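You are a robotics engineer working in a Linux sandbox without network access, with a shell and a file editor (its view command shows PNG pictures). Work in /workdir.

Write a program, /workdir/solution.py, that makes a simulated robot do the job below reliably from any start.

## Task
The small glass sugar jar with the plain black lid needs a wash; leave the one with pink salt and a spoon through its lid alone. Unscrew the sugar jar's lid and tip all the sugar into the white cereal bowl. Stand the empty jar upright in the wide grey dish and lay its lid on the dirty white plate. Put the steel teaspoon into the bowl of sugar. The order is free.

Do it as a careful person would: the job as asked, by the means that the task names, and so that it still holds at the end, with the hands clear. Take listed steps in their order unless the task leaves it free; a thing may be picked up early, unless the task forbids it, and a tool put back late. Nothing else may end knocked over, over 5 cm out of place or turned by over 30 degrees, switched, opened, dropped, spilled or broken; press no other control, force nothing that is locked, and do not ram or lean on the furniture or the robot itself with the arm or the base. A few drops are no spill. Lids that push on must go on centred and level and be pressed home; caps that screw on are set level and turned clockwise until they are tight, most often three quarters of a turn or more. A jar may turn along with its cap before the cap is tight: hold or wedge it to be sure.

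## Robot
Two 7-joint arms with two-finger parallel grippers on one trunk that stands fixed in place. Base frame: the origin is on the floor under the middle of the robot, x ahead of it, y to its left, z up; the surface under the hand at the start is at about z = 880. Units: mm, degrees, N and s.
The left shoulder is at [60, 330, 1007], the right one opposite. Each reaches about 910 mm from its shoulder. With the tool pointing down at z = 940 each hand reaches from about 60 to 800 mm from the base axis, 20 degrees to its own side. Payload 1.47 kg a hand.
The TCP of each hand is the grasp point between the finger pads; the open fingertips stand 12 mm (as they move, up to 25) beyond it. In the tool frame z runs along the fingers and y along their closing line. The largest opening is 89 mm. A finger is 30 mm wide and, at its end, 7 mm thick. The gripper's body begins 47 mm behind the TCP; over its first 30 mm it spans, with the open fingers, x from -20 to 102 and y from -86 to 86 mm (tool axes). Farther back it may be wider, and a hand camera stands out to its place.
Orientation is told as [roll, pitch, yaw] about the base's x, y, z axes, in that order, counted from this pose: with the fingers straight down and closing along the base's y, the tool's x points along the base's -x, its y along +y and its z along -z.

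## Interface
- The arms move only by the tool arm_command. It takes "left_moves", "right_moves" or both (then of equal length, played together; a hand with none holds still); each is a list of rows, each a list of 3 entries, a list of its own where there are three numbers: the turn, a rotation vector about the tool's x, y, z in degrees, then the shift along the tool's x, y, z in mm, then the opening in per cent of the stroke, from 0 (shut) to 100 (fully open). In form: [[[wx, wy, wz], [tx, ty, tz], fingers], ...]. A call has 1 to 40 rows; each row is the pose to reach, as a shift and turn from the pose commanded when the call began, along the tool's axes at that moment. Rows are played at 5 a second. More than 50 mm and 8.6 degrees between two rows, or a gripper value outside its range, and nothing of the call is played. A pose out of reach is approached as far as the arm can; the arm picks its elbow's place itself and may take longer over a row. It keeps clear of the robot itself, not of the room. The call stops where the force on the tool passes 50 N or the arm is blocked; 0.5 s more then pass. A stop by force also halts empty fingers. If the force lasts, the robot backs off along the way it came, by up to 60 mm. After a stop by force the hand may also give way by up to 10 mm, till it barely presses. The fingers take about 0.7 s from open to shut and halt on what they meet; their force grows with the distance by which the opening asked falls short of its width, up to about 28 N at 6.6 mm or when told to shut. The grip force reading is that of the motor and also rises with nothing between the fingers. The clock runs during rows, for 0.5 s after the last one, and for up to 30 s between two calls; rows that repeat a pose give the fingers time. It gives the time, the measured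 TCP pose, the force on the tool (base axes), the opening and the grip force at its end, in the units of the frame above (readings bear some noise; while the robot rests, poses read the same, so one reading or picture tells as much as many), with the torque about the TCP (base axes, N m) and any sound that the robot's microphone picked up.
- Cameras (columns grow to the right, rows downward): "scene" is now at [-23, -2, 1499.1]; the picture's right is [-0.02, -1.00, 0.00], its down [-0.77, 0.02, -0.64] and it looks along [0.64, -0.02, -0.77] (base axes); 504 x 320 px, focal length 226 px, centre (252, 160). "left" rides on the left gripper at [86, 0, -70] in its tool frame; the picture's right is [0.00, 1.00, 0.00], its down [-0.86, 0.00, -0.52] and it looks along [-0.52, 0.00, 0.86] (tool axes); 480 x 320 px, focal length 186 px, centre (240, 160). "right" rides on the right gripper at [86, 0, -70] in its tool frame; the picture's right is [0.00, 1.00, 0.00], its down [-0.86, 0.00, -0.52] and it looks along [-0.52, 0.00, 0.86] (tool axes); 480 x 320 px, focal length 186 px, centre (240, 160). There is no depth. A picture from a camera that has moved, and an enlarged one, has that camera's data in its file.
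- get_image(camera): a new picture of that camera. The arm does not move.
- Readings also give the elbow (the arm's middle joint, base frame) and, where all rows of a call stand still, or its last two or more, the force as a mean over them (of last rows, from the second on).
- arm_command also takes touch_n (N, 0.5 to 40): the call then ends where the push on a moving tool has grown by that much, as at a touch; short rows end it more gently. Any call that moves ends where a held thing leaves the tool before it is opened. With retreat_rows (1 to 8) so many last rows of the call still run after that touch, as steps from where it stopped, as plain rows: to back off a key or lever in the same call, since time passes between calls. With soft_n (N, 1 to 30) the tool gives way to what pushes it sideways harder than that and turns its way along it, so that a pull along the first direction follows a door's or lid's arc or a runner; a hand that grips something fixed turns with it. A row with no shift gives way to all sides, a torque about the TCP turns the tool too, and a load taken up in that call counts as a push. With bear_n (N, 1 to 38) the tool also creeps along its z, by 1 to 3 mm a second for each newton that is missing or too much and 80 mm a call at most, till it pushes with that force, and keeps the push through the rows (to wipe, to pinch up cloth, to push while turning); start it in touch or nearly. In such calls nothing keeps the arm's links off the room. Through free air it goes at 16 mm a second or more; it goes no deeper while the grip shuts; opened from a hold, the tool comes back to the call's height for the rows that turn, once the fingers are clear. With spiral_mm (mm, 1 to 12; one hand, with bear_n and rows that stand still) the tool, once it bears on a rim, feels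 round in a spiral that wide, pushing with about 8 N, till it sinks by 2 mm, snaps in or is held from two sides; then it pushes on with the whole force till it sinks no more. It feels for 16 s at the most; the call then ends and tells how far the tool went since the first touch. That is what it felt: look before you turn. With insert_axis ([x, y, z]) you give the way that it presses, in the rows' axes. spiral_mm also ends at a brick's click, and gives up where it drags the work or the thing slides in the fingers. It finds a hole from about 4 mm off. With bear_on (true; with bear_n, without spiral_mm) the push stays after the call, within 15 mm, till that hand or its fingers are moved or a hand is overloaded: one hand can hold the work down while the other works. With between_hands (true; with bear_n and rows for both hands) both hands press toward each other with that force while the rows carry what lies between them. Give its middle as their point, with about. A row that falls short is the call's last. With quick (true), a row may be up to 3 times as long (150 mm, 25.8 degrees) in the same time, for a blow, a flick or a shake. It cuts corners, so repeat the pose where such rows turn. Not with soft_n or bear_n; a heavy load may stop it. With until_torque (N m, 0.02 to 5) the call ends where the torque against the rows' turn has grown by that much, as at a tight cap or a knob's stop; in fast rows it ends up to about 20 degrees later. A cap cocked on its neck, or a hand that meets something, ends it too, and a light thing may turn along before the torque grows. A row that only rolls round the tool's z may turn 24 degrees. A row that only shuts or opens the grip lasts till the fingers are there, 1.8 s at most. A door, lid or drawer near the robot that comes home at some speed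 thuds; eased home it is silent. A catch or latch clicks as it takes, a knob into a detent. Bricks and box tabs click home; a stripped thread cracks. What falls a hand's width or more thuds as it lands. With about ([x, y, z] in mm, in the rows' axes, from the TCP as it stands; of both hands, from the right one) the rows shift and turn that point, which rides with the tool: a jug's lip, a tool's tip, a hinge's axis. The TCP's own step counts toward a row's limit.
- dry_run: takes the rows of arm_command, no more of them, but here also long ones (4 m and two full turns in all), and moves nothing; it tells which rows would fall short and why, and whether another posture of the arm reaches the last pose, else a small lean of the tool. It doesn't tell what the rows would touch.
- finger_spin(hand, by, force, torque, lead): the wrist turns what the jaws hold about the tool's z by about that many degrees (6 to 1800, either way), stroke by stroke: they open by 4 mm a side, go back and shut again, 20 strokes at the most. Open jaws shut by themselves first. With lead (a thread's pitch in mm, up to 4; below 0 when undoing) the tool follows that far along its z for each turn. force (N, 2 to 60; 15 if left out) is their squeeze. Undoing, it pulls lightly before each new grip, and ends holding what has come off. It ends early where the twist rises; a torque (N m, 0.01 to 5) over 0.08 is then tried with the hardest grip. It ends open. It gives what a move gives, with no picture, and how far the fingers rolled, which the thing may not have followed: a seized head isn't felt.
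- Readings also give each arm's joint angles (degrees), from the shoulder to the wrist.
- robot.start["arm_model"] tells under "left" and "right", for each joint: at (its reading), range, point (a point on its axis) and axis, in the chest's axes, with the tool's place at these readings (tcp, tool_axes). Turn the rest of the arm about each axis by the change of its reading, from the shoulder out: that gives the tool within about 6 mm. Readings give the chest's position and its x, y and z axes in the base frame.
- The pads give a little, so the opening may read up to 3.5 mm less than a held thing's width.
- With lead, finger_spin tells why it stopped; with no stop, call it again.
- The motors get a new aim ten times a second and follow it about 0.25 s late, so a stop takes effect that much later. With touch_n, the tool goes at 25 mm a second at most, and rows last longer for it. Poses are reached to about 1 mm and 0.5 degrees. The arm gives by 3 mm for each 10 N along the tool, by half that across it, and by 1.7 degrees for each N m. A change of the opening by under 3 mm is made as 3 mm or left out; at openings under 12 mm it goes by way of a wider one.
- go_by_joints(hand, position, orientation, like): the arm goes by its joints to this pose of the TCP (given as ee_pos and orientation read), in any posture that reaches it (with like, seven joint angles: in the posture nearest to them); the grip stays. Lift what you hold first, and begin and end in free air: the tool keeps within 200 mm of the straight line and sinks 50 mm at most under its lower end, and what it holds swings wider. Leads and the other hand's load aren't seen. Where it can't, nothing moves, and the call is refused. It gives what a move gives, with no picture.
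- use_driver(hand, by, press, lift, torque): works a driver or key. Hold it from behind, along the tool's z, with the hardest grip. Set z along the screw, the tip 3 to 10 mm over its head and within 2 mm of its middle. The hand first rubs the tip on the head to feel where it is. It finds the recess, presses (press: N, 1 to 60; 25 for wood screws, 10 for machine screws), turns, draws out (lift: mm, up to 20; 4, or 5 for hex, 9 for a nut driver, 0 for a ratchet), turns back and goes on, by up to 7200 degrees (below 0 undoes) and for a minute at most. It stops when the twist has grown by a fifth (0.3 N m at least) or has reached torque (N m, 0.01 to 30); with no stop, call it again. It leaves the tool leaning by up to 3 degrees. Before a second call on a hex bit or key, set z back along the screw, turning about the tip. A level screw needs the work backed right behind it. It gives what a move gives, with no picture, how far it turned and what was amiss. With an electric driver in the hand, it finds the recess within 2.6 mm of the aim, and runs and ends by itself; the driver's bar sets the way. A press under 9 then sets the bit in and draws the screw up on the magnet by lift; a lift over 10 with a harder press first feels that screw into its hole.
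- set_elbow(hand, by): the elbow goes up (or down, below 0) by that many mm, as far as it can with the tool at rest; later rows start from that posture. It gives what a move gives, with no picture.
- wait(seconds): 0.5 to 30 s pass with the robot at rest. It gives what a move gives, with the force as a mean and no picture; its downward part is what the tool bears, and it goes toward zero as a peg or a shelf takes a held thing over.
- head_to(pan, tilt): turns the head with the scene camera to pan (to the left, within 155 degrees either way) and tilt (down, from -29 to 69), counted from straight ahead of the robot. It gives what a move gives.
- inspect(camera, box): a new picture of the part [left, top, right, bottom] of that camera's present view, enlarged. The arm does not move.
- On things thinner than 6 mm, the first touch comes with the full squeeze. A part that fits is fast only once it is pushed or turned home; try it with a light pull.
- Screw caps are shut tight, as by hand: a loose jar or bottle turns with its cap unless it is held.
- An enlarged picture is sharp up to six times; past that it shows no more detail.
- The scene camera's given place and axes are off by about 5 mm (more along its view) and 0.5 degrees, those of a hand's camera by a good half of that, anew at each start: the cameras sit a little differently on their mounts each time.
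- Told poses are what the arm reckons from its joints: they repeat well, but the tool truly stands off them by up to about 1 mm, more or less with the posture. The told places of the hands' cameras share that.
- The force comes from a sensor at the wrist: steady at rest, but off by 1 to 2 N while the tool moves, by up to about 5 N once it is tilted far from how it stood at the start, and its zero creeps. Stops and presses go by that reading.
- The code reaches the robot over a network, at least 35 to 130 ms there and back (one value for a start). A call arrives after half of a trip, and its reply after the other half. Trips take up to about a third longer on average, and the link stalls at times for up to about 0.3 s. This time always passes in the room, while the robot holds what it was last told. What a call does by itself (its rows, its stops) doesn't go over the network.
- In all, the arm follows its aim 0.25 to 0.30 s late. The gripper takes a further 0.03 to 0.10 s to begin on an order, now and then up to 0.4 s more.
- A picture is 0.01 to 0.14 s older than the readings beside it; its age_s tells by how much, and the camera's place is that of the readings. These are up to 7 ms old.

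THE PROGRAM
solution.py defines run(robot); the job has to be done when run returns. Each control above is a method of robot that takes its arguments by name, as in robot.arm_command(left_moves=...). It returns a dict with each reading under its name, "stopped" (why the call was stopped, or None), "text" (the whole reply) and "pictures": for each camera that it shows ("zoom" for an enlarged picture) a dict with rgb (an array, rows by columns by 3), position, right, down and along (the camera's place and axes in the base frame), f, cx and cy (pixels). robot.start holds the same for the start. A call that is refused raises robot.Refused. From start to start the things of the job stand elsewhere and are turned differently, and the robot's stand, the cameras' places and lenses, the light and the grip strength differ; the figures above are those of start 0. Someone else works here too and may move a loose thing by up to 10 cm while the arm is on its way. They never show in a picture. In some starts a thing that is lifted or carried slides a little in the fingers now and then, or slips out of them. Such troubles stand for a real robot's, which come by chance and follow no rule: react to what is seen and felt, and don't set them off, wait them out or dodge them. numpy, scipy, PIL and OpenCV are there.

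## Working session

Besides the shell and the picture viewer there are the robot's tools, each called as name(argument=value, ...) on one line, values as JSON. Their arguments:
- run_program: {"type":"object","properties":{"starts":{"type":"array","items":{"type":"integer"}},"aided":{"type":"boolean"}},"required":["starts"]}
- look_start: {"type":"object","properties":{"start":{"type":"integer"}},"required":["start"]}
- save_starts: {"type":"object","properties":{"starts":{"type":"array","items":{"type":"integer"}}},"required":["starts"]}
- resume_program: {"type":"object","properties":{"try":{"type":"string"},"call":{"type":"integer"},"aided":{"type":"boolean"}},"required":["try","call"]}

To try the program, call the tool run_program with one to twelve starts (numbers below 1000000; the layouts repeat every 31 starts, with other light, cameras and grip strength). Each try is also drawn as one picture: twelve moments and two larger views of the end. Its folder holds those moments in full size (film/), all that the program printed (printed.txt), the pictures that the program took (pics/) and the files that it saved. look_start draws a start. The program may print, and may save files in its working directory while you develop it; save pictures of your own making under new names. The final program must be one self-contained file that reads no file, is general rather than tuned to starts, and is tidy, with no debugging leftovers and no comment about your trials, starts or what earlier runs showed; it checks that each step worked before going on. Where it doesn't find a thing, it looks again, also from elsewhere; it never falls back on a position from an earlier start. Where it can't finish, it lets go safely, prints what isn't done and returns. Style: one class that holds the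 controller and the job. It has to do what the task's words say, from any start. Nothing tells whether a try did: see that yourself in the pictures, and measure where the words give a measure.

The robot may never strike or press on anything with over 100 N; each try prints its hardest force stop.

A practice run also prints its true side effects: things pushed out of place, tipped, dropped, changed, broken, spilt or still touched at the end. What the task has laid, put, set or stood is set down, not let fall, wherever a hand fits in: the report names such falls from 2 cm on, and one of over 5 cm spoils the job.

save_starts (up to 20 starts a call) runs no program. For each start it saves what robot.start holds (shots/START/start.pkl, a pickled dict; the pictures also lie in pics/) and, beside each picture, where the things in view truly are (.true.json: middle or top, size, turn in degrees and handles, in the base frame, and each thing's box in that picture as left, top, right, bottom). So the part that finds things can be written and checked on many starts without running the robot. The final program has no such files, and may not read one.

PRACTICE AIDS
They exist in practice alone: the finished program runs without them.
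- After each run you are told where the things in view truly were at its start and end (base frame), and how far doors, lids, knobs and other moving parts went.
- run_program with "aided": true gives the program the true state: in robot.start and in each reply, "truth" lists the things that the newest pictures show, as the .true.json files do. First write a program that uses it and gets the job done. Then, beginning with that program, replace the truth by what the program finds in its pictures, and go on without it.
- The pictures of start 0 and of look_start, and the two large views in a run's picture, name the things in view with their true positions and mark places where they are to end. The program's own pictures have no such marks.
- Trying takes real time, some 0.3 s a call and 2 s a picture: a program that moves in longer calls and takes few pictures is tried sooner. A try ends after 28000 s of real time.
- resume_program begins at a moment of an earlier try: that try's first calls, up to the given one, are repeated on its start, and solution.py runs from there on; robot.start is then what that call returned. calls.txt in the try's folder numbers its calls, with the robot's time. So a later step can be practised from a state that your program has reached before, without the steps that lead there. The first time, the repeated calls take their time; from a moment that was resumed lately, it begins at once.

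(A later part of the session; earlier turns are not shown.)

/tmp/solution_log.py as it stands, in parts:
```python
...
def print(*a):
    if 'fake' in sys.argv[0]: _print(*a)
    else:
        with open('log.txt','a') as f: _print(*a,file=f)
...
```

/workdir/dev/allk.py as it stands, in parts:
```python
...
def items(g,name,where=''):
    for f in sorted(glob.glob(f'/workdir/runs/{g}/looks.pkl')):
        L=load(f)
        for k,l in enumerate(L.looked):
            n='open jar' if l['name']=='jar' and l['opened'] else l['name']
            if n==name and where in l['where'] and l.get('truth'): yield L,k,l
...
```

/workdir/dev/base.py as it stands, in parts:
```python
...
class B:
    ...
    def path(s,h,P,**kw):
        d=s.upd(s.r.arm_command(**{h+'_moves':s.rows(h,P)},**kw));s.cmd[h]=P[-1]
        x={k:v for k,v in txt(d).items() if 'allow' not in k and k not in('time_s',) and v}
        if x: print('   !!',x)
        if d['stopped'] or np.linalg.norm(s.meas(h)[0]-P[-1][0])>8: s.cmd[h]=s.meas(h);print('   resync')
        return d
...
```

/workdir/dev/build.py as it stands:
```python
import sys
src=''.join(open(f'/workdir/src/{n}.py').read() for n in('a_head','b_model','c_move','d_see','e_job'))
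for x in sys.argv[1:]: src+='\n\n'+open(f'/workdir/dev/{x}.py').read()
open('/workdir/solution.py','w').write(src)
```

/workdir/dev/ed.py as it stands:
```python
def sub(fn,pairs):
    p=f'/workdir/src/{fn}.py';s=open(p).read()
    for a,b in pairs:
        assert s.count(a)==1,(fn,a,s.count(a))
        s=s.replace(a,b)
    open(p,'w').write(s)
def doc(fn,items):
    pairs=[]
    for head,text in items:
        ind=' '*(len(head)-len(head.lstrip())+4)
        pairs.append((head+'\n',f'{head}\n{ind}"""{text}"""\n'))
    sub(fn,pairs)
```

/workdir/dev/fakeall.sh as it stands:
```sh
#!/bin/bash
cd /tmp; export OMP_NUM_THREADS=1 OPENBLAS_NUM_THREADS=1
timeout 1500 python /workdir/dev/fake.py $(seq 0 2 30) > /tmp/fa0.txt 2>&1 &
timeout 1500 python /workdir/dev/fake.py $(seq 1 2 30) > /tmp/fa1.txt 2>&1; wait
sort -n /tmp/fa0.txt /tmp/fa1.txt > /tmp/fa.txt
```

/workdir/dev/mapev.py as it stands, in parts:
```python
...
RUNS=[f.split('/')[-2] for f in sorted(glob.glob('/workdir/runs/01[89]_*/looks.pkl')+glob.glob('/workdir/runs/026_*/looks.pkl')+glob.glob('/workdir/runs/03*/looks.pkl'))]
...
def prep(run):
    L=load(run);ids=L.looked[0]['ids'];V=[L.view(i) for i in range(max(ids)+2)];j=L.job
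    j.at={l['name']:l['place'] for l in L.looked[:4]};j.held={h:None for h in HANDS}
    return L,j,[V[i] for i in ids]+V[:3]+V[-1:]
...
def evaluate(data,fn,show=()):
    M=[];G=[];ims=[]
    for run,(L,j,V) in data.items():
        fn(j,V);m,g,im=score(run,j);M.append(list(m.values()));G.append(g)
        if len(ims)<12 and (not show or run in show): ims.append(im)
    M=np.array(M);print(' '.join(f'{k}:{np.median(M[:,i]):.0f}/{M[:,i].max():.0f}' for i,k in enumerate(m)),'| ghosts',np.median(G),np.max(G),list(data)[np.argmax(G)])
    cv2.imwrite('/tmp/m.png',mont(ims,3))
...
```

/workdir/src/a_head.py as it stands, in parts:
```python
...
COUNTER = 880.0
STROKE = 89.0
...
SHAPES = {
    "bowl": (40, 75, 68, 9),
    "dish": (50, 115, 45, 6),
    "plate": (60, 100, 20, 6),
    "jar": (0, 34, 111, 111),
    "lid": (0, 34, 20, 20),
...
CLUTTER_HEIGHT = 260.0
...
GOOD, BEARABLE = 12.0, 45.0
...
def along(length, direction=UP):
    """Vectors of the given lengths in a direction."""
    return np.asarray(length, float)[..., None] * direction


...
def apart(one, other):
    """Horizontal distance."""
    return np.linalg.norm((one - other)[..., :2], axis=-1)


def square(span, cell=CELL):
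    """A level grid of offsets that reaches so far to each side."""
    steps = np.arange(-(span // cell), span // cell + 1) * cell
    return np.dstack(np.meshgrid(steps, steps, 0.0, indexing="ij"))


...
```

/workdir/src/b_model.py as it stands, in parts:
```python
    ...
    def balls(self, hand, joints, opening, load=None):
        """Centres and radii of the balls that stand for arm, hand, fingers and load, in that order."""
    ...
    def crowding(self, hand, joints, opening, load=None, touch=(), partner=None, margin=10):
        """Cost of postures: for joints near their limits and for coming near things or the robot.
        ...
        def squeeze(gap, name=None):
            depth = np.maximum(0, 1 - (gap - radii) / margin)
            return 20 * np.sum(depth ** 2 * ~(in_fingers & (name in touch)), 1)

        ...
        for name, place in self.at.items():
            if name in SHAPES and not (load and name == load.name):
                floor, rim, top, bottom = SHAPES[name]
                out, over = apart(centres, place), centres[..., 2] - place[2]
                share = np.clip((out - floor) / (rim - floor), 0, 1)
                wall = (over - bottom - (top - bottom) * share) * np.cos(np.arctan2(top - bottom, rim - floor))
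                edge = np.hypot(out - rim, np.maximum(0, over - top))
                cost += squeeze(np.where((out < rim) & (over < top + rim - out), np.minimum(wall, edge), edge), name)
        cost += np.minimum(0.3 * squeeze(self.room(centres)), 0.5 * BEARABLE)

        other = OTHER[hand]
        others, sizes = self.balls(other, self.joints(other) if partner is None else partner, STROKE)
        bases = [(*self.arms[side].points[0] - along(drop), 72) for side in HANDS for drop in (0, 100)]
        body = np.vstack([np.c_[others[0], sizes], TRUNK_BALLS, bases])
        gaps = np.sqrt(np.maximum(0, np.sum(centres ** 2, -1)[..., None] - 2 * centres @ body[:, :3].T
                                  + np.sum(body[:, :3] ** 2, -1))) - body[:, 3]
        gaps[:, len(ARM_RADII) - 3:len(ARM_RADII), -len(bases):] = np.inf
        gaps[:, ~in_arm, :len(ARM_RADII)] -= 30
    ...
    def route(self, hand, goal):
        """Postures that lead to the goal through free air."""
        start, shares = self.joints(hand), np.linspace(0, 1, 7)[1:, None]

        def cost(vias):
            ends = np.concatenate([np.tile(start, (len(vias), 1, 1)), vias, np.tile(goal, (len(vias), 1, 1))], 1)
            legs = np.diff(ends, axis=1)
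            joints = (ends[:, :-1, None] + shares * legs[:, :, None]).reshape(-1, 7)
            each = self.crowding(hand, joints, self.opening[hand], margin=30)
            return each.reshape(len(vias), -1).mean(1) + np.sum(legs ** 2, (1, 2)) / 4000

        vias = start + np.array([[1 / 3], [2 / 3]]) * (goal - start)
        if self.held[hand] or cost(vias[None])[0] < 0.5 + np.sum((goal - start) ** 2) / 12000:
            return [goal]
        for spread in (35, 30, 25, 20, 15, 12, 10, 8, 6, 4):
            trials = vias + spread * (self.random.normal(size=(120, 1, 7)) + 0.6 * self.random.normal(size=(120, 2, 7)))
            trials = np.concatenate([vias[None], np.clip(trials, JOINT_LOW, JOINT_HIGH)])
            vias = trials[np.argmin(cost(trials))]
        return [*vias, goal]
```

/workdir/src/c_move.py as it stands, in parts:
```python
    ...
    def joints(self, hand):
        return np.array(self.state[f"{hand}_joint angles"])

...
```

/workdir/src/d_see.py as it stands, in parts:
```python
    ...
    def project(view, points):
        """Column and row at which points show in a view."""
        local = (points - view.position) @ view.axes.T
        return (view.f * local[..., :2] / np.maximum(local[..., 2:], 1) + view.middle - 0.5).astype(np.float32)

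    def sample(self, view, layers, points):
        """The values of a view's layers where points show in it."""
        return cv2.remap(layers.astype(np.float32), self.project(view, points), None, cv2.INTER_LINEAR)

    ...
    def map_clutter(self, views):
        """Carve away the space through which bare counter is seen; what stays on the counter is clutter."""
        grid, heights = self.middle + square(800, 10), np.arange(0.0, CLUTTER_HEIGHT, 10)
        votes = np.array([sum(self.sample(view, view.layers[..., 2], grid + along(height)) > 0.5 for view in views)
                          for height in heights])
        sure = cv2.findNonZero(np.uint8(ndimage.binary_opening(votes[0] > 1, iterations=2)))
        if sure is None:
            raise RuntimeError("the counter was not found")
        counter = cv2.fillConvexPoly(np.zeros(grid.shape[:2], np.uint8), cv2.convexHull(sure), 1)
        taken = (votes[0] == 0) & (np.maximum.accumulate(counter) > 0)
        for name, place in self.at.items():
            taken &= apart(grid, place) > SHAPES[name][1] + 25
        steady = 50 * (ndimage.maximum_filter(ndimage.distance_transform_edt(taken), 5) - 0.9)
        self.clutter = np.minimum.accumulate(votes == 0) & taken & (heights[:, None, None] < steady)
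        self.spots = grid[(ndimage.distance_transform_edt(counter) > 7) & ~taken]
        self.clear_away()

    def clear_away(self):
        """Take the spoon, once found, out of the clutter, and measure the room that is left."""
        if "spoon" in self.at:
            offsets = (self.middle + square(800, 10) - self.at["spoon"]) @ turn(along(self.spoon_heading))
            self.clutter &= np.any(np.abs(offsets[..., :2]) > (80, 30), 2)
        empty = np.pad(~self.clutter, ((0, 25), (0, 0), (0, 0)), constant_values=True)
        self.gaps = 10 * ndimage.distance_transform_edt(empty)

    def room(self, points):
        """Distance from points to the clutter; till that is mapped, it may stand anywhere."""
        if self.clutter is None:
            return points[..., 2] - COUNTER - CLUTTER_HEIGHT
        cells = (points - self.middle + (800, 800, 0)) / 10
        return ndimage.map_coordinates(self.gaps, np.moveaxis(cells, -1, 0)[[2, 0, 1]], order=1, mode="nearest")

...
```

View /tmp/m.png

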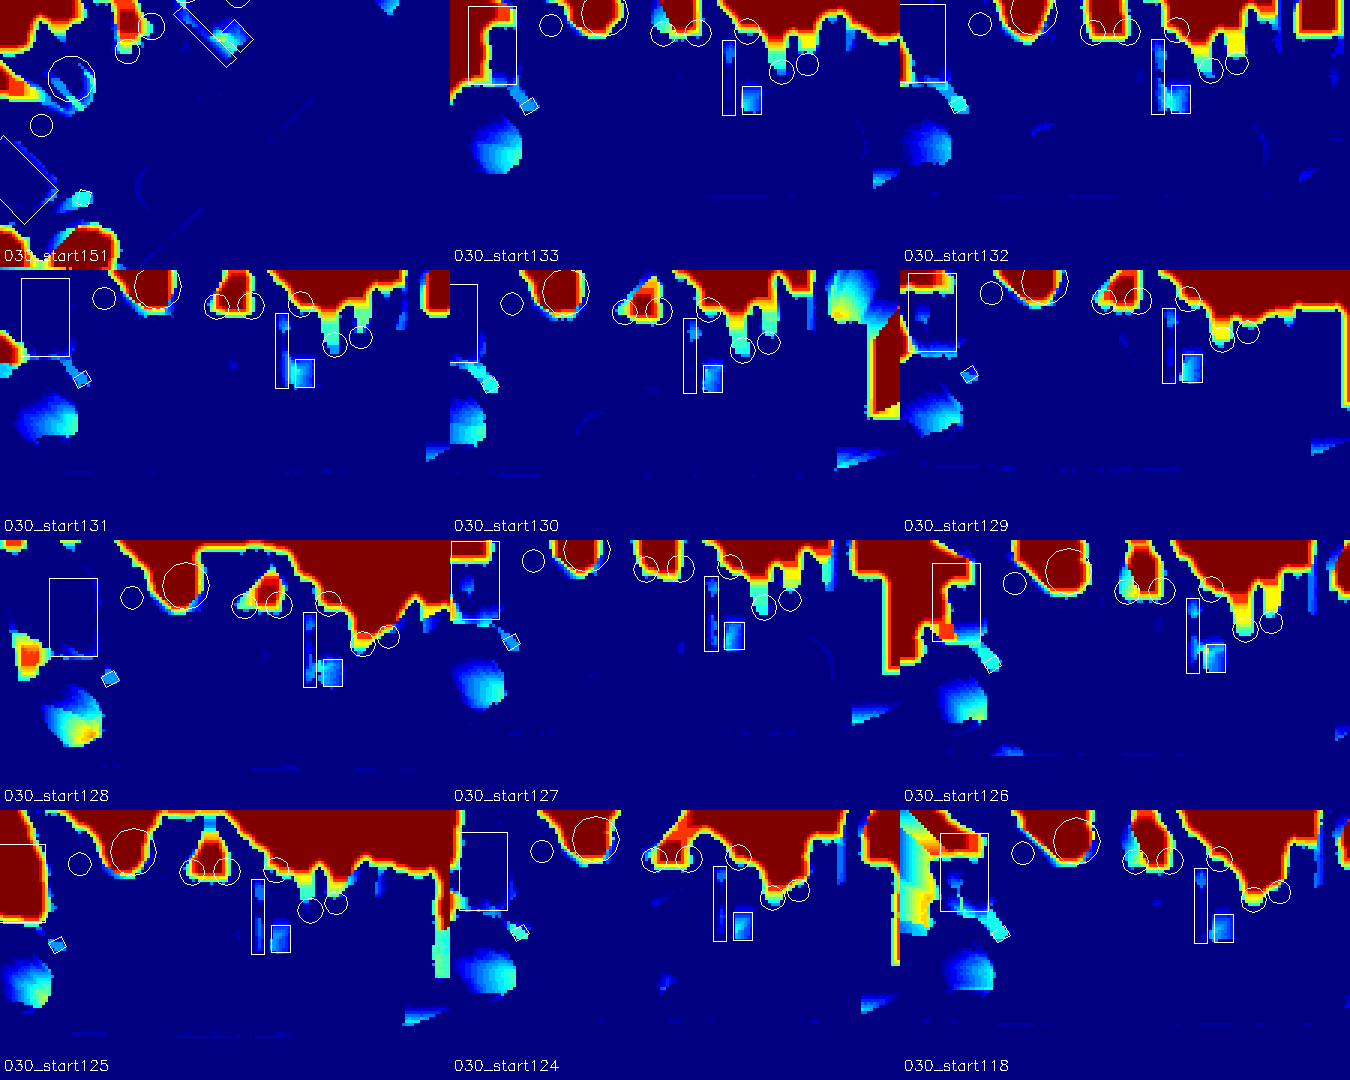

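```bash
cd /workdir; cat > /tmp/mv.py <<'EOF'
import sys;sys.path[:0]=['/workdir','/workdir/dev']
from mapev import *
import mapev
data={r:prep(r) for r in RUNS[::-1][:36]}
heights=np.arange(0.0,CLUTTER_HEIGHT,10)
def vet(self,views,grid,thr):
    floors=np.array([self.sample(v,v.layers[...,2],grid)>.5 for v in views])
    seen=np.array([self.sample(v,v.layers[...,3],grid)>.9999 for v in views])
    out=[]
    for k,v in enumerate(views):
        far=np.array([np.linalg.norm(w.position-v.position)>100 for w in views])
        share=floors[far].sum(0)/(seen[far].sum(0)+.01)
        lab,n=ndimage.label(ndimage.binary_erosion(v.layers[...,2]>.5,iterations=2))
        fl=cv2.remap(lab.astype(np.float32),self.project(v,grid),None,cv2.INTER_NEAREST).astype(int)
        w=seen[far].sum(0)
        agree=np.bincount(fl.ravel(),floors[far].sum(0).ravel(),n+1)/(np.bincount(fl.ravel(),w.ravel(),n+1)+1)
        ok=agree>thr;ok[0]=False
        out.append(ndimage.binary_dilation(ok[lab],iterations=2))
    return out
CACHE={}
def make(share=0,k=50,r0=.9,over=0,vetting=0,power=1):
    def fn(self,views):
        grid=self.middle+square(800,10)
        if (id(self),vetting) not in CACHE:
            masks=vet(self,views,grid,vetting) if vetting else [v.layers[...,2] for v in views]
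            votes=np.array([sum(self.sample(v,m,grid+along(h))>.5 for v,m in zip(views,masks)) for h in heights]).astype(np.uint8)
            seen=np.array([sum(self.sample(v,v.layers[...,3],grid+along(h))>.9999 for v in views) for h in heights]).astype(np.uint8)
            CACHE[id(self),vetting]=votes,seen
        votes,seen=CACHE[id(self),vetting]
        solid=votes<=share*seen
        sure=cv2.findNonZero(np.uint8(ndimage.binary_opening(votes[0]>1,iterations=2)))
        counter=cv2.fillConvexPoly(np.zeros(grid.shape[:2],np.uint8),cv2.convexHull(sure),1)
        taken=solid[0]&(np.maximum.accumulate(counter)>0)
        for name,place in self.at.items(): taken&=apart(grid,place)>SHAPES[name][1]+25
        steady=k*np.maximum(0,ndimage.maximum_filter(ndimage.distance_transform_edt(taken),5)-r0)**power
        c=np.minimum.accumulate(solid)&taken&(heights[:,None,None]<steady)
        for _ in range(over):
            c=ndimage.binary_dilation(c,np.ones((1,3,3),bool))&solid&(heights[:,None,None]>=40)|c
        self.clutter=c;self.clear_away()
    return fn
if __name__=='__main__':
  for kw in eval(sys.argv[1]):
    print(kw,end=' ');evaluate(data,make(**kw))
EOF
time python /tmp/mv.py "[dict(),dict(share=.2),dict(share=.3),dict(vetting=.3),dict(vetting=.45),dict(k=100,r0=1),dict(k=100,r0=1,over=2),dict(k=100,r0=1,over=2,share=.2),dict(k=100,r0=1,over=2,vetting=.4)]"
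```

```text
{} juice:38/77 toaster:104/183 glass:97/111 kettle:45/127 mug:29/47 latte:46/57 bluemug:30/42 beaker:63/113 sponge:14/28 brush:35/55 salt:79/111 | ghosts 65.5 132 026_start86
{'share': 0.2} juice:25/58 toaster:31/168 glass:81/100 kettle:39/59 mug:24/31 latte:42/54 bluemug:22/36 beaker:44/70 sponge:11/24 brush:26/42 salt:60/89 | ghosts 180.0 378 030_start132
{'share': 0.3} juice:19/58 toaster:27/154 glass:78/99 kettle:35/44 mug:20/27 latte:38/49 bluemug:11/25 beaker:36/57 sponge:10/23 brush:21/35 salt:58/80 | ghosts 387.5 588 026_start90
{'vetting': 0.3} juice:40/125 toaster:61/326 glass:93/111 kettle:45/53 mug:29/47 latte:46/57 bluemug:30/42 beaker:63/113 sponge:14/28 brush:35/55 salt:79/111 | ghosts 65.5 163 019_start75
{'vetting': 0.45} juice:40/125 toaster:51/326 glass:93/111 kettle:45/53 mug:29/47 latte:46/57 bluemug:30/42 beaker:63/113 sponge:14/28 brush:35/55 salt:78/111 | ghosts 65.5 163 019_start75
{'k': 100, 'r0': 1} juice:16/46 toaster:82/176 glass:96/111 kettle:30/98 mug:27/47 latte:39/50 bluemug:29/42 beaker:37/85 sponge:14/28 brush:36/75 salt:60/89 | ghosts 132.0 198 026_start86
{'k': 100, 'r0': 1, 'over': 2} juice:11/32 toaster:77/155 glass:85/95 kettle:9/87 mug:17/22 latte:18/27 bluemug:5/22 beaker:17/68 sponge:13/23 brush:32/67 salt:41/68 | ghosts 210.5 345 026_start89
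{'k': 100, 'r0': 1, 'over': 2, 'share': 0.2} juice:0/14 toaster:4/154 glass:56/80 kettle:2/41 mug:12/17 latte:13/22 bluemug:0/10 beaker:5/27 sponge:11/23 brush:24/36 salt:28/50 | ghosts 438.5 752 026_start89
{'k': 100, 'r0': 1, 'over': 2, 'vetting': 0.4} juice:10/241 toaster:23/373 glass:80/100 kettle:8/20 mug:17/22 latte:18/27 bluemug:5/22 beaker:17/68 sponge:13/23 brush:32/67 salt:41/68 | ghosts 213.5 418 019_start75
real	2m8.770s
user	2m1.069s
sys	0m5.217s
```

View /tmp/m.png

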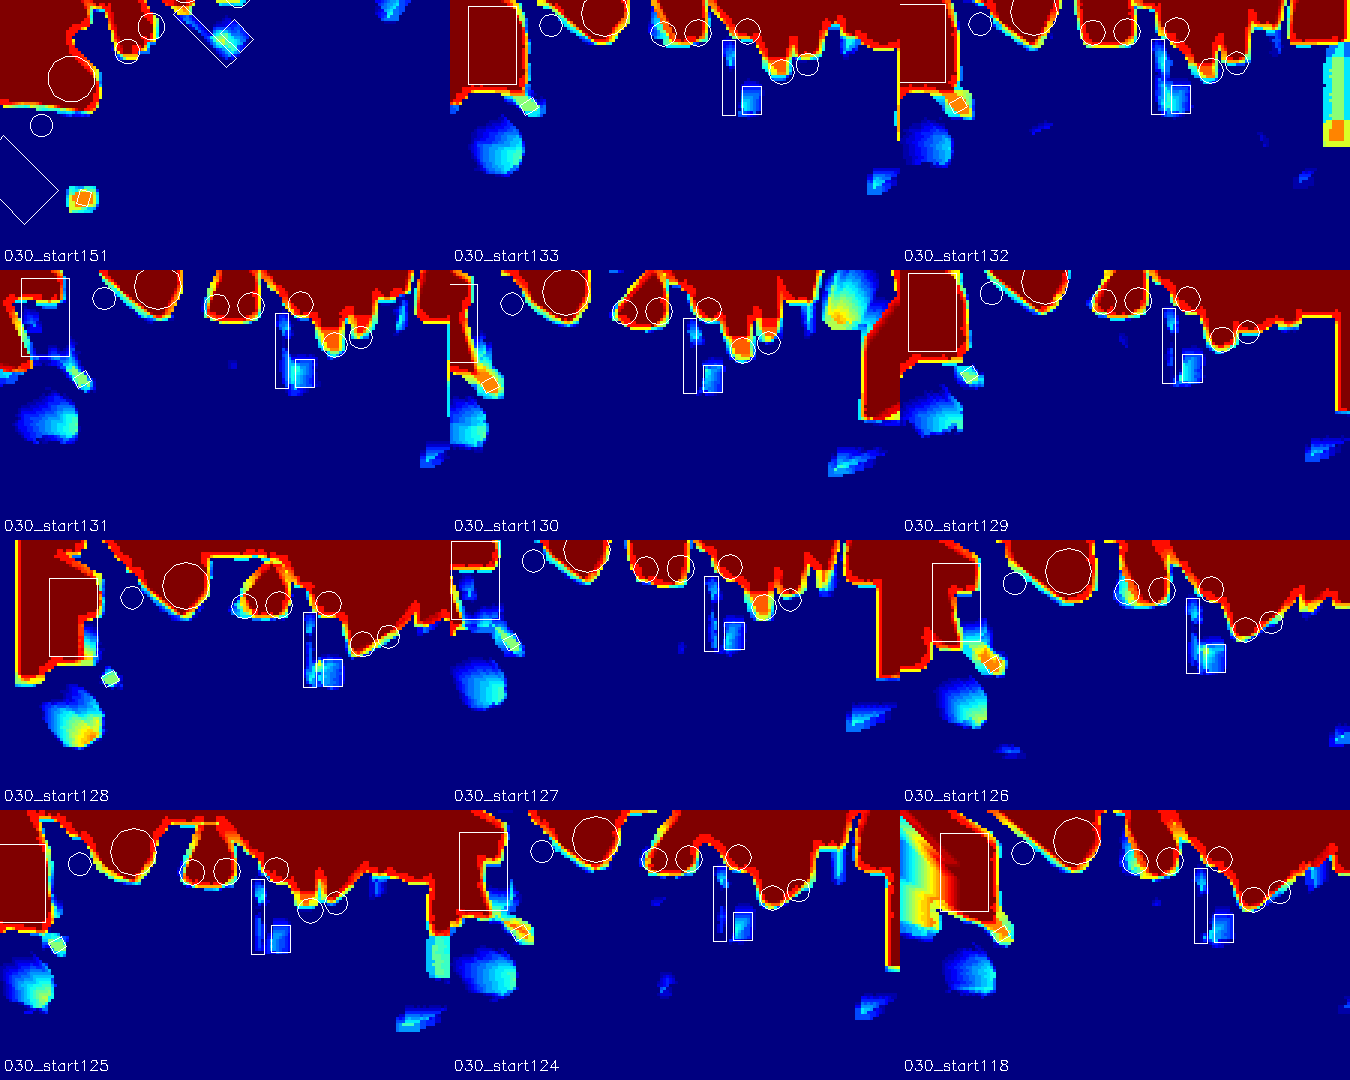

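```bash
cd /workdir; time python /tmp/mv.py "[dict(k=80,r0=1,over=2,share=.2),dict(k=100,r0=1,over=1,share=.2),dict(k=80,r0=1,over=2,share=.15),dict(k=80,r0=1,over=2,share=.25),dict(k=90,r0=1,over=2,share=.2)]"
```

```text
{'k': 80, 'r0': 1, 'over': 2, 'share': 0.2} juice:0/27 toaster:4/154 glass:57/80 kettle:7/45 mug:12/17 latte:13/24 bluemug:0/10 beaker:11/30 sponge:11/23 brush:24/40 salt:28/54 | ghosts 394.5 690 026_start89
{'k': 100, 'r0': 1, 'over': 1, 'share': 0.2} juice:1/14 toaster:10/154 glass:68/89 kettle:12/41 mug:13/19 latte:24/34 bluemug:11/22 beaker:14/37 sponge:11/23 brush:24/45 salt:39/60 | ghosts 338.5 563 026_start89
{'k': 80, 'r0': 1, 'over': 2, 'share': 0.15} juice:10/29 toaster:63/163 glass:73/91 kettle:9/74 mug:12/19 latte:14/24 bluemug:3/15 beaker:12/30 sponge:11/23 brush:24/40 salt:31/54 | ghosts 345.0 543 030_start132
{'k': 80, 'r0': 1, 'over': 2, 'share': 0.25} juice:0/27 toaster:0/130 glass:56/79 kettle:2/12 mug:7/17 latte:12/21 bluemug:0/10 beaker:7/27 sponge:9/22 brush:18/28 salt:28/50 | ghosts 581.5 1055 026_start89
{'k': 90, 'r0': 1, 'over': 2, 'share': 0.2} juice:0/14 toaster:4/154 glass:56/80 kettle:2/41 mug:12/17 latte:13/22 bluemug:0/10 beaker:5/27 sponge:11/23 brush:24/40 salt:28/50 | ghosts 425.0 732 026_start89
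real	0m54.571s
user	0m50.109s
sys	0m3.580s
```

View /tmp/m.png

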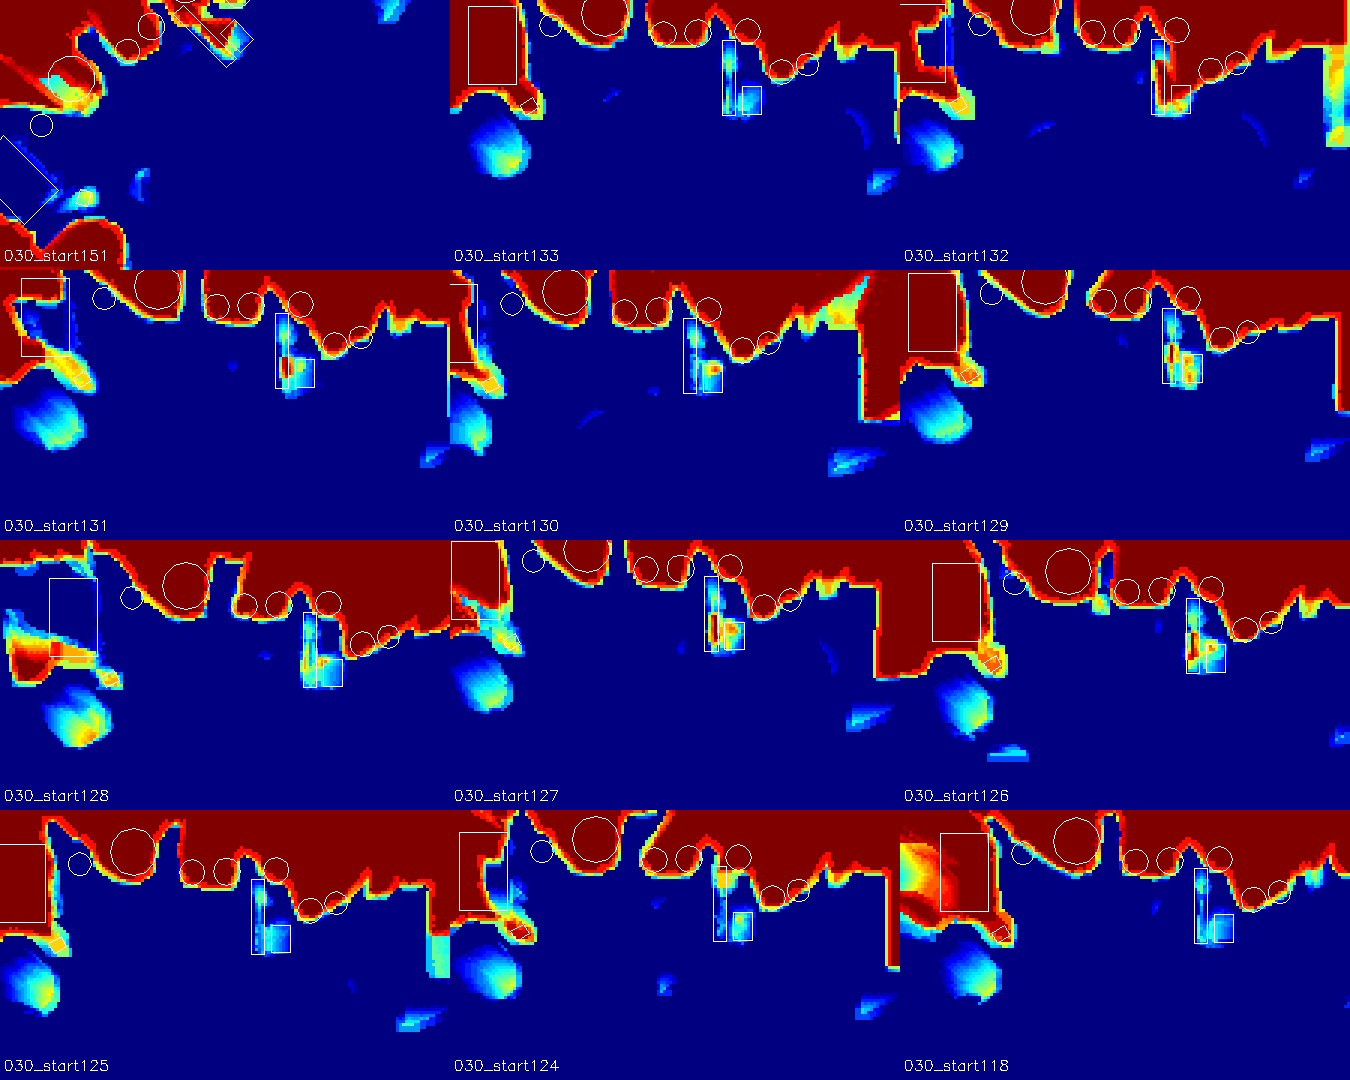

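```bash
cd /workdir; PYTHONPATH=dev python - <<'EOF'
from ed import *
sub('d_see',[
("""        steady = 50 * (ndimage.maximum_filter(ndimage.distance_transform_edt(taken), 5) - 0.9)
        self.clutter = np.minimum.accumulate(votes == 0) & taken & (heights[:, None, None] < steady)
""","""        steady = 100 * (ndimage.maximum_filter(ndimage.distance_transform_edt(taken), 5) - 0.95)
        self.clutter = np.minimum.accumulate(votes == 0) & taken & (heights[:, None, None] < steady)
        self.clutter[4:] = ndimage.binary_dilation(self.clutter[4:], np.ones((1, 3, 3)), 2, votes[4:] == 0)
"""),
('''        """Carve away the space through which bare counter is seen; what stays on the counter is clutter."""''',
'''        """Carve away the space through which bare counter is seen; what stays on the counter is clutter.

        It is no taller than its foot can bear, and may be a little wider higher up.
        """'''),
("""        empty = np.pad(~self.clutter, ((0, 25), (0, 0), (0, 0)), constant_values=True)
        self.gaps = 10 * ndimage.distance_transform_edt(empty)
""","""        self.gaps = 10 * ndimage.distance_transform_edt(~self.clutter)
"""),
('''"""Distance from points to the clutter; till that is mapped, it may stand anywhere."""''',
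'''"""Distance from points to the clutter, which goes on above the map. Till it is mapped, it may be anywhere."""'''),
])
sub('b_model',[
("""        cost += np.minimum(0.3 * squeeze(self.room(centres)), 0.5 * BEARABLE)
""","""        room = self.room(centres)
        cost += np.minimum(0.3 * squeeze(room), 0.5 * BEARABLE)
        cost += 2 * np.clip(1 - (room - radii)[:, ~in_fingers].min(1) / 50, 0, 1) ** 2
"""),
('''        """Postures that lead to the goal through free air."""
        start, shares = self.joints(hand), np.linspace(0, 1, 7)[1:, None]
''','''        """Postures that lead to the goal through free air: over all clutter, except near the route's two ends."""
        start, shares = self.joints(hand), np.linspace(0, 1, 7)[1:, None]
        feet, radii = self.balls(hand, np.array([start, goal]), STROKE)
'''),
("""            each = self.crowding(hand, joints, self.opening[hand], margin=30)
""","""            centres = self.balls(hand, joints, STROKE)[0]
            ramps = np.min([foot[:, 2] + 0.7 * (apart(centres, foot) - 60) for foot in feet], 0)
            dip = np.max(np.minimum(ramps, COUNTER + CLUTTER_HEIGHT + radii) - centres[..., 2], 1, initial=0)
            each = self.crowding(hand, joints, self.opening[hand], margin=30) + (dip / 8) ** 2
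"""),
])
EOF
python dev/build.py; python dev/mapev.py 36; python dev/build.py log; bash dev/fakeall.sh; cut -c1-260 /tmp/fa.txt
```

```text
juice:11/25 toaster:77/155 glass:85/95 kettle:7/87 mug:17/22 latte:18/27 bluemug:5/22 beaker:17/64 sponge:13/23 brush:32/51 salt:41/68 | ghosts 211.0 345 026_start89
Still running in the background as job /tmp/bash_jobs.1000/eb827802aace (pid 9502).
```

```bash
cd /workdir; grep -n "spoon\|Trouble" runs/030_start132/log.txt | grep -v "plan " | cut -c1-150 | head -60; grep -n -B12 -A12 "Trouble" runs/030_start125/log.txt | cut -c1-170
```

```text
153:      find 29 spoon survey [675.2, -170.4, 880.0] 4.4 score 0.72 shown 3.00 off 156.8 8.6s
164:      find 30 spoon fetch_spoon/approach [679.4, -169.2, 880.0] 1.7 score 0.72 shown 1.00 off 4.3 0.4s
165:      use spoon/r:3 [-0.3, 0.2, 12.8] [6, 34, 12, 81, -7, 66, 14]
168:      find 31 spoon fetch_spoon/close_in [683.4, -169.9, 880.0] 3.5 score 0.54 shown 0.97 off 4.0 0.5s
170:      find 32 spoon fetch_spoon/close_in [685.0, -169.8, 880.0] 6.0 score 0.36 shown 0.81 off 5.6 0.5s
171:Trouble: the spoon is no longer where it was.
183:      find 38 spoon survey [674.0, -171.2, 880.0] 4.2 score 1.16 shown 3.00 off 5.7 1.5s
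194:      find 39 spoon fetch_spoon/approach [679.8, -169.1, 880.0] 2.1 score 0.70 shown 1.00 off 6.2 0.5s
195:      use spoon/r:3 [-0.2, 0.0, 12.7] [12, 33, 3, 82, -2, 66, 12]
198:      find 40 spoon fetch_spoon/close_in [682.8, -169.8, 880.0] 2.5 score 0.62 shown 0.97 off 3.1 0.6s
200:      find 41 spoon fetch_spoon/close_in [686.1, -168.8, 880.0] 4.6 score 0.42 shown 0.81 off 6.3 0.5s
201:Trouble: the spoon is no longer where it was.
213:      find 47 spoon survey [674.2, -170.3, 880.0] 4.7 score 1.13 shown 3.00 off 5.7 1.6s
224:      find 48 spoon fetch_spoon/approach [678.8, -169.4, 880.0] 0.9 score 0.75 shown 1.00 off 4.7 0.6s
225:      use spoon/r:3 [0.2, 0.6, 12.0] [14, 33, 0, 82, 1, 65, 10]
228:      find 49 spoon fetch_spoon/close_in [678.4, -170.0, 880.0] 4.3 score 0.53 shown 0.96 off 0.8 0.5s
230:      find 50 spoon fetch_spoon/close_in [684.6, -170.0, 880.0] 5.0 score 0.36 shown 0.81 off 5.8 0.5s
231:Trouble: the spoon is no longer where it was.
243:      find 56 spoon survey [674.6, -170.6, 880.0] 4.7 score 1.12 shown 3.00 off 4.4 1.6s
254:      find 57 spoon fetch_spoon/approach [678.9, -169.3, 880.0] 1.3 score 0.71 shown 1.00 off 4.4 0.5s
255:      use spoon/r:3 [-0.6, 0.5, 11.6] [6, 34, 12, 81, -6, 67, 13]
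258:      find 58 spoon fetch_spoon/close_in [680.7, -170.4, 880.0] 3.6 score 0.60 shown 0.96 off 2.1 0.5s
260:      find 59 spoon fetch_spoon/close_in [686.9, -169.0, 880.0] 5.4 score 0.38 shown 0.80 off 8.0 0.5s
261:Trouble: the spoon is no longer where it was.
273:      find 65 spoon survey [674.6, -170.5, 880.0] 4.8 score 1.11 shown 3.00 off 4.5 1.6s
284:      find 66 spoon fetch_spoon/approach [679.1, -169.0, 880.0] 1.3 score 0.75 shown 1.00 off 4.8 0.5s
285:      use spoon/r:3 [1.1, 0.5, 11.5] [14, 32, 1, 83, 0, 64, 10]
288:      find 67 spoon fetch_spoon/close_in [682.6, -169.7, 880.0] 3.2 score 0.57 shown 0.96 off 3.5 0.5s
290:      find 68 spoon fetch_spoon/close_in [684.8, -170.0, 880.0] 5.5 score 0.41 shown 0.80 off 5.8 0.5s
291:Trouble: the spoon is no longer where it was.
303:      find 74 spoon survey [674.5, -170.2, 880.0] 4.6 score 1.12 shown 3.00 off 4.7 1.7s
314:      find 75 spoon fetch_spoon/approach [679.4, -169.2, 880.0] 0.9 score 0.77 shown 1.00 off 4.9 0.5s
315:      use spoon/r:3 [-0.3, 0.1, 10.8] [22, 34, -9, 81, 6, 66, 7]
318:      find 76 spoon fetch_spoon/close_in [685.1, -169.8, 880.0] 2.4 score 0.46 shown 0.96 off 5.8 0.5s
320:      find 77 spoon fetch_spoon/close_in [685.1, -169.4, 880.0] 4.4 score 0.42 shown 0.79 off 5.8 0.5s
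321:    443.5 fetch_spoon right [668.8, -169.4, 918.1] F [0.0, 0.0, 0.4] T [0.01, 0.0, 0.0] w 29.6 0.0 
322:    445.5 fetch_spoon right [668.9, -169.5, 905.5] F [-0.3, 0.0, 1.0] T [0.0, 0.0, 0.0] w 29.6 0.0 touch
325:    448.8 fetch_spoon right [668.8, -169.2, 927.7] F [0.0, 0.1, -0.5] T [-0.01, 0.01, -0.01] w 7.6 28.0 
328:      find 78 bowl dip_spoon/approach [455.2, 116.6, 880.0]  score 0.86 shown 1.89 off 3.5 0.1s
330:    456.3 dip_spoon right [438.8, 127.9, 976.3] F [0.2, -0.7, -0.3] T [0.08, 0.05, -0.05] w 7.6 28.6 
331:    458.0 dip_spoon right [438.3, 127.6, 955.7] F [0.2, -0.6, -0.6] T [0.1, 0.07, -0.04] w 7.6 28.0 
333:    461.0 dip_spoon right [466.9, 112.4, 1053.6] F [0.5, -0.8, -0.3] T [0.09, 0.1, -0.04] w 30.0 0.0 
79-    129.8 close_in right [579.9, -90.3, 1030.7] F [0.2, -0.2, 0.2] T [-0.02, 0.04, 0.05] w 88.9 0.0 
80-      find 12 jar hold_jar/close_in [605.6, -51.6, 880.0]  score 0.60 shown 1.00 off 2.1 0.0s
81-    131.2 close_in right [590.4, -72.8, 994.7] F [0.3, 0.0, 0.4] T [-0.05, 0.05, 0.04] w 88.9 0.1 
82-      find 13 jar hold_jar/close_in [605.8, -51.6, 880.0]  score 0.60 shown 1.00 off 2.3 0.0s
83-    132.5 close_in right [601.8, -56.0, 957.6] F [0.2, -0.1, 0.1] T [0.0, 0.02, 0.03] w 88.9 0.1 
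84-      find 14 jar hold_jar/close_in [604.4, -52.8, 880.0]  score 0.62 shown 0.99 off 0.6 0.0s
85-    133.4 hold_jar right [601.4, -55.9, 957.6] F [0.3, -0.2, 0.2] T [-0.02, 0.04, 0.05] w 88.9 0.1 
86-    135.2 grip right [601.8, -56.2, 957.8] F [-0.1, -0.7, 2.9] T [-0.01, 0.12, 0.03] w 64.5 27.8 
87-    136.2 lift_jar right [601.4, -56.1, 979.1] F [0.2, 0.0, -1.7] T [0.01, 0.0, 0.02] w 64.5 27.6 
88-      plan plan_pour right cost 6.9 [91.0, 0.1, -3.5, 13.4, 17.5, 83.4, -2.0] [15, -17, 37, 138, 108, 48, -74] 1.7s
89-      plan plan_pour right cost 6.7 [93.9, 0.7, -2.8, 20.0, 16.5, 85.4, 28.0] [-4, -21, 50, 137, 106, 60, -72] 1.8s
90-!! stopped 141.3 stopped in row 5 (right hand): the held thing left the tool; the commanded pose is now the measured one
91:Trouble: the jar slipped out of the right hand.
92-    144.1 release right [602.0, -56.5, 1064.8] F [0.0, 0.0, 0.1] T [-0.02, 0.02, 0.0] w 29.9 0.1 
93-    145.3 shift right [593.6, -68.7, 1119.5] F [0.0, 0.0, 0.2] T [-0.02, 0.03, 0.0] w 29.9 0.1 
94-    146.5 shift right [567.1, -82.0, 1159.5] F [0.5, -0.1, 0.0] T [0.01, 0.03, 0.06] w 29.9 0.0 
95-    147.3 release left [362.7, 413.3, 1339.8] F [-0.8, -0.6, -1.8] T [-0.18, -0.14, 0.14] w 88.9 0.1 
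96-      route right 1 [80] worst 0 at 0/12 147.3
97-    151.7 release right [327.5, -493.8, 1339.9] F [0.5, 0.1, 0.1] T [-0.02, 0.05, 0.04] w 88.9 0.1 
98-      find 15 bowl survey [317.9, 155.9, 880.0]  score 1.05 shown 2.89 off 1.1 0.1s
99-      find 16 dish survey [351.6, -403.2, 880.0]  score 1.09 shown 3.00 off 2.5 0.1s
100-      find 17 plate survey [592.8, 209.2, 880.0]  score 1.21 shown 3.00 off 1.0 0.1s
101-      find 18 jar survey [609.3, -39.6, 880.0]  score 0.70 shown 3.00 off 18.4 0.1s
102-      find 19 lid survey [587.2, 213.3, 886.0]  score 1.29 shown 3.00 off 4.0 0.1s
103-      plan plan_side left cost 1.5 [-101.2, 60.8] [-1, 40, 22, 87, 66, 68, -120] 0.4s
```

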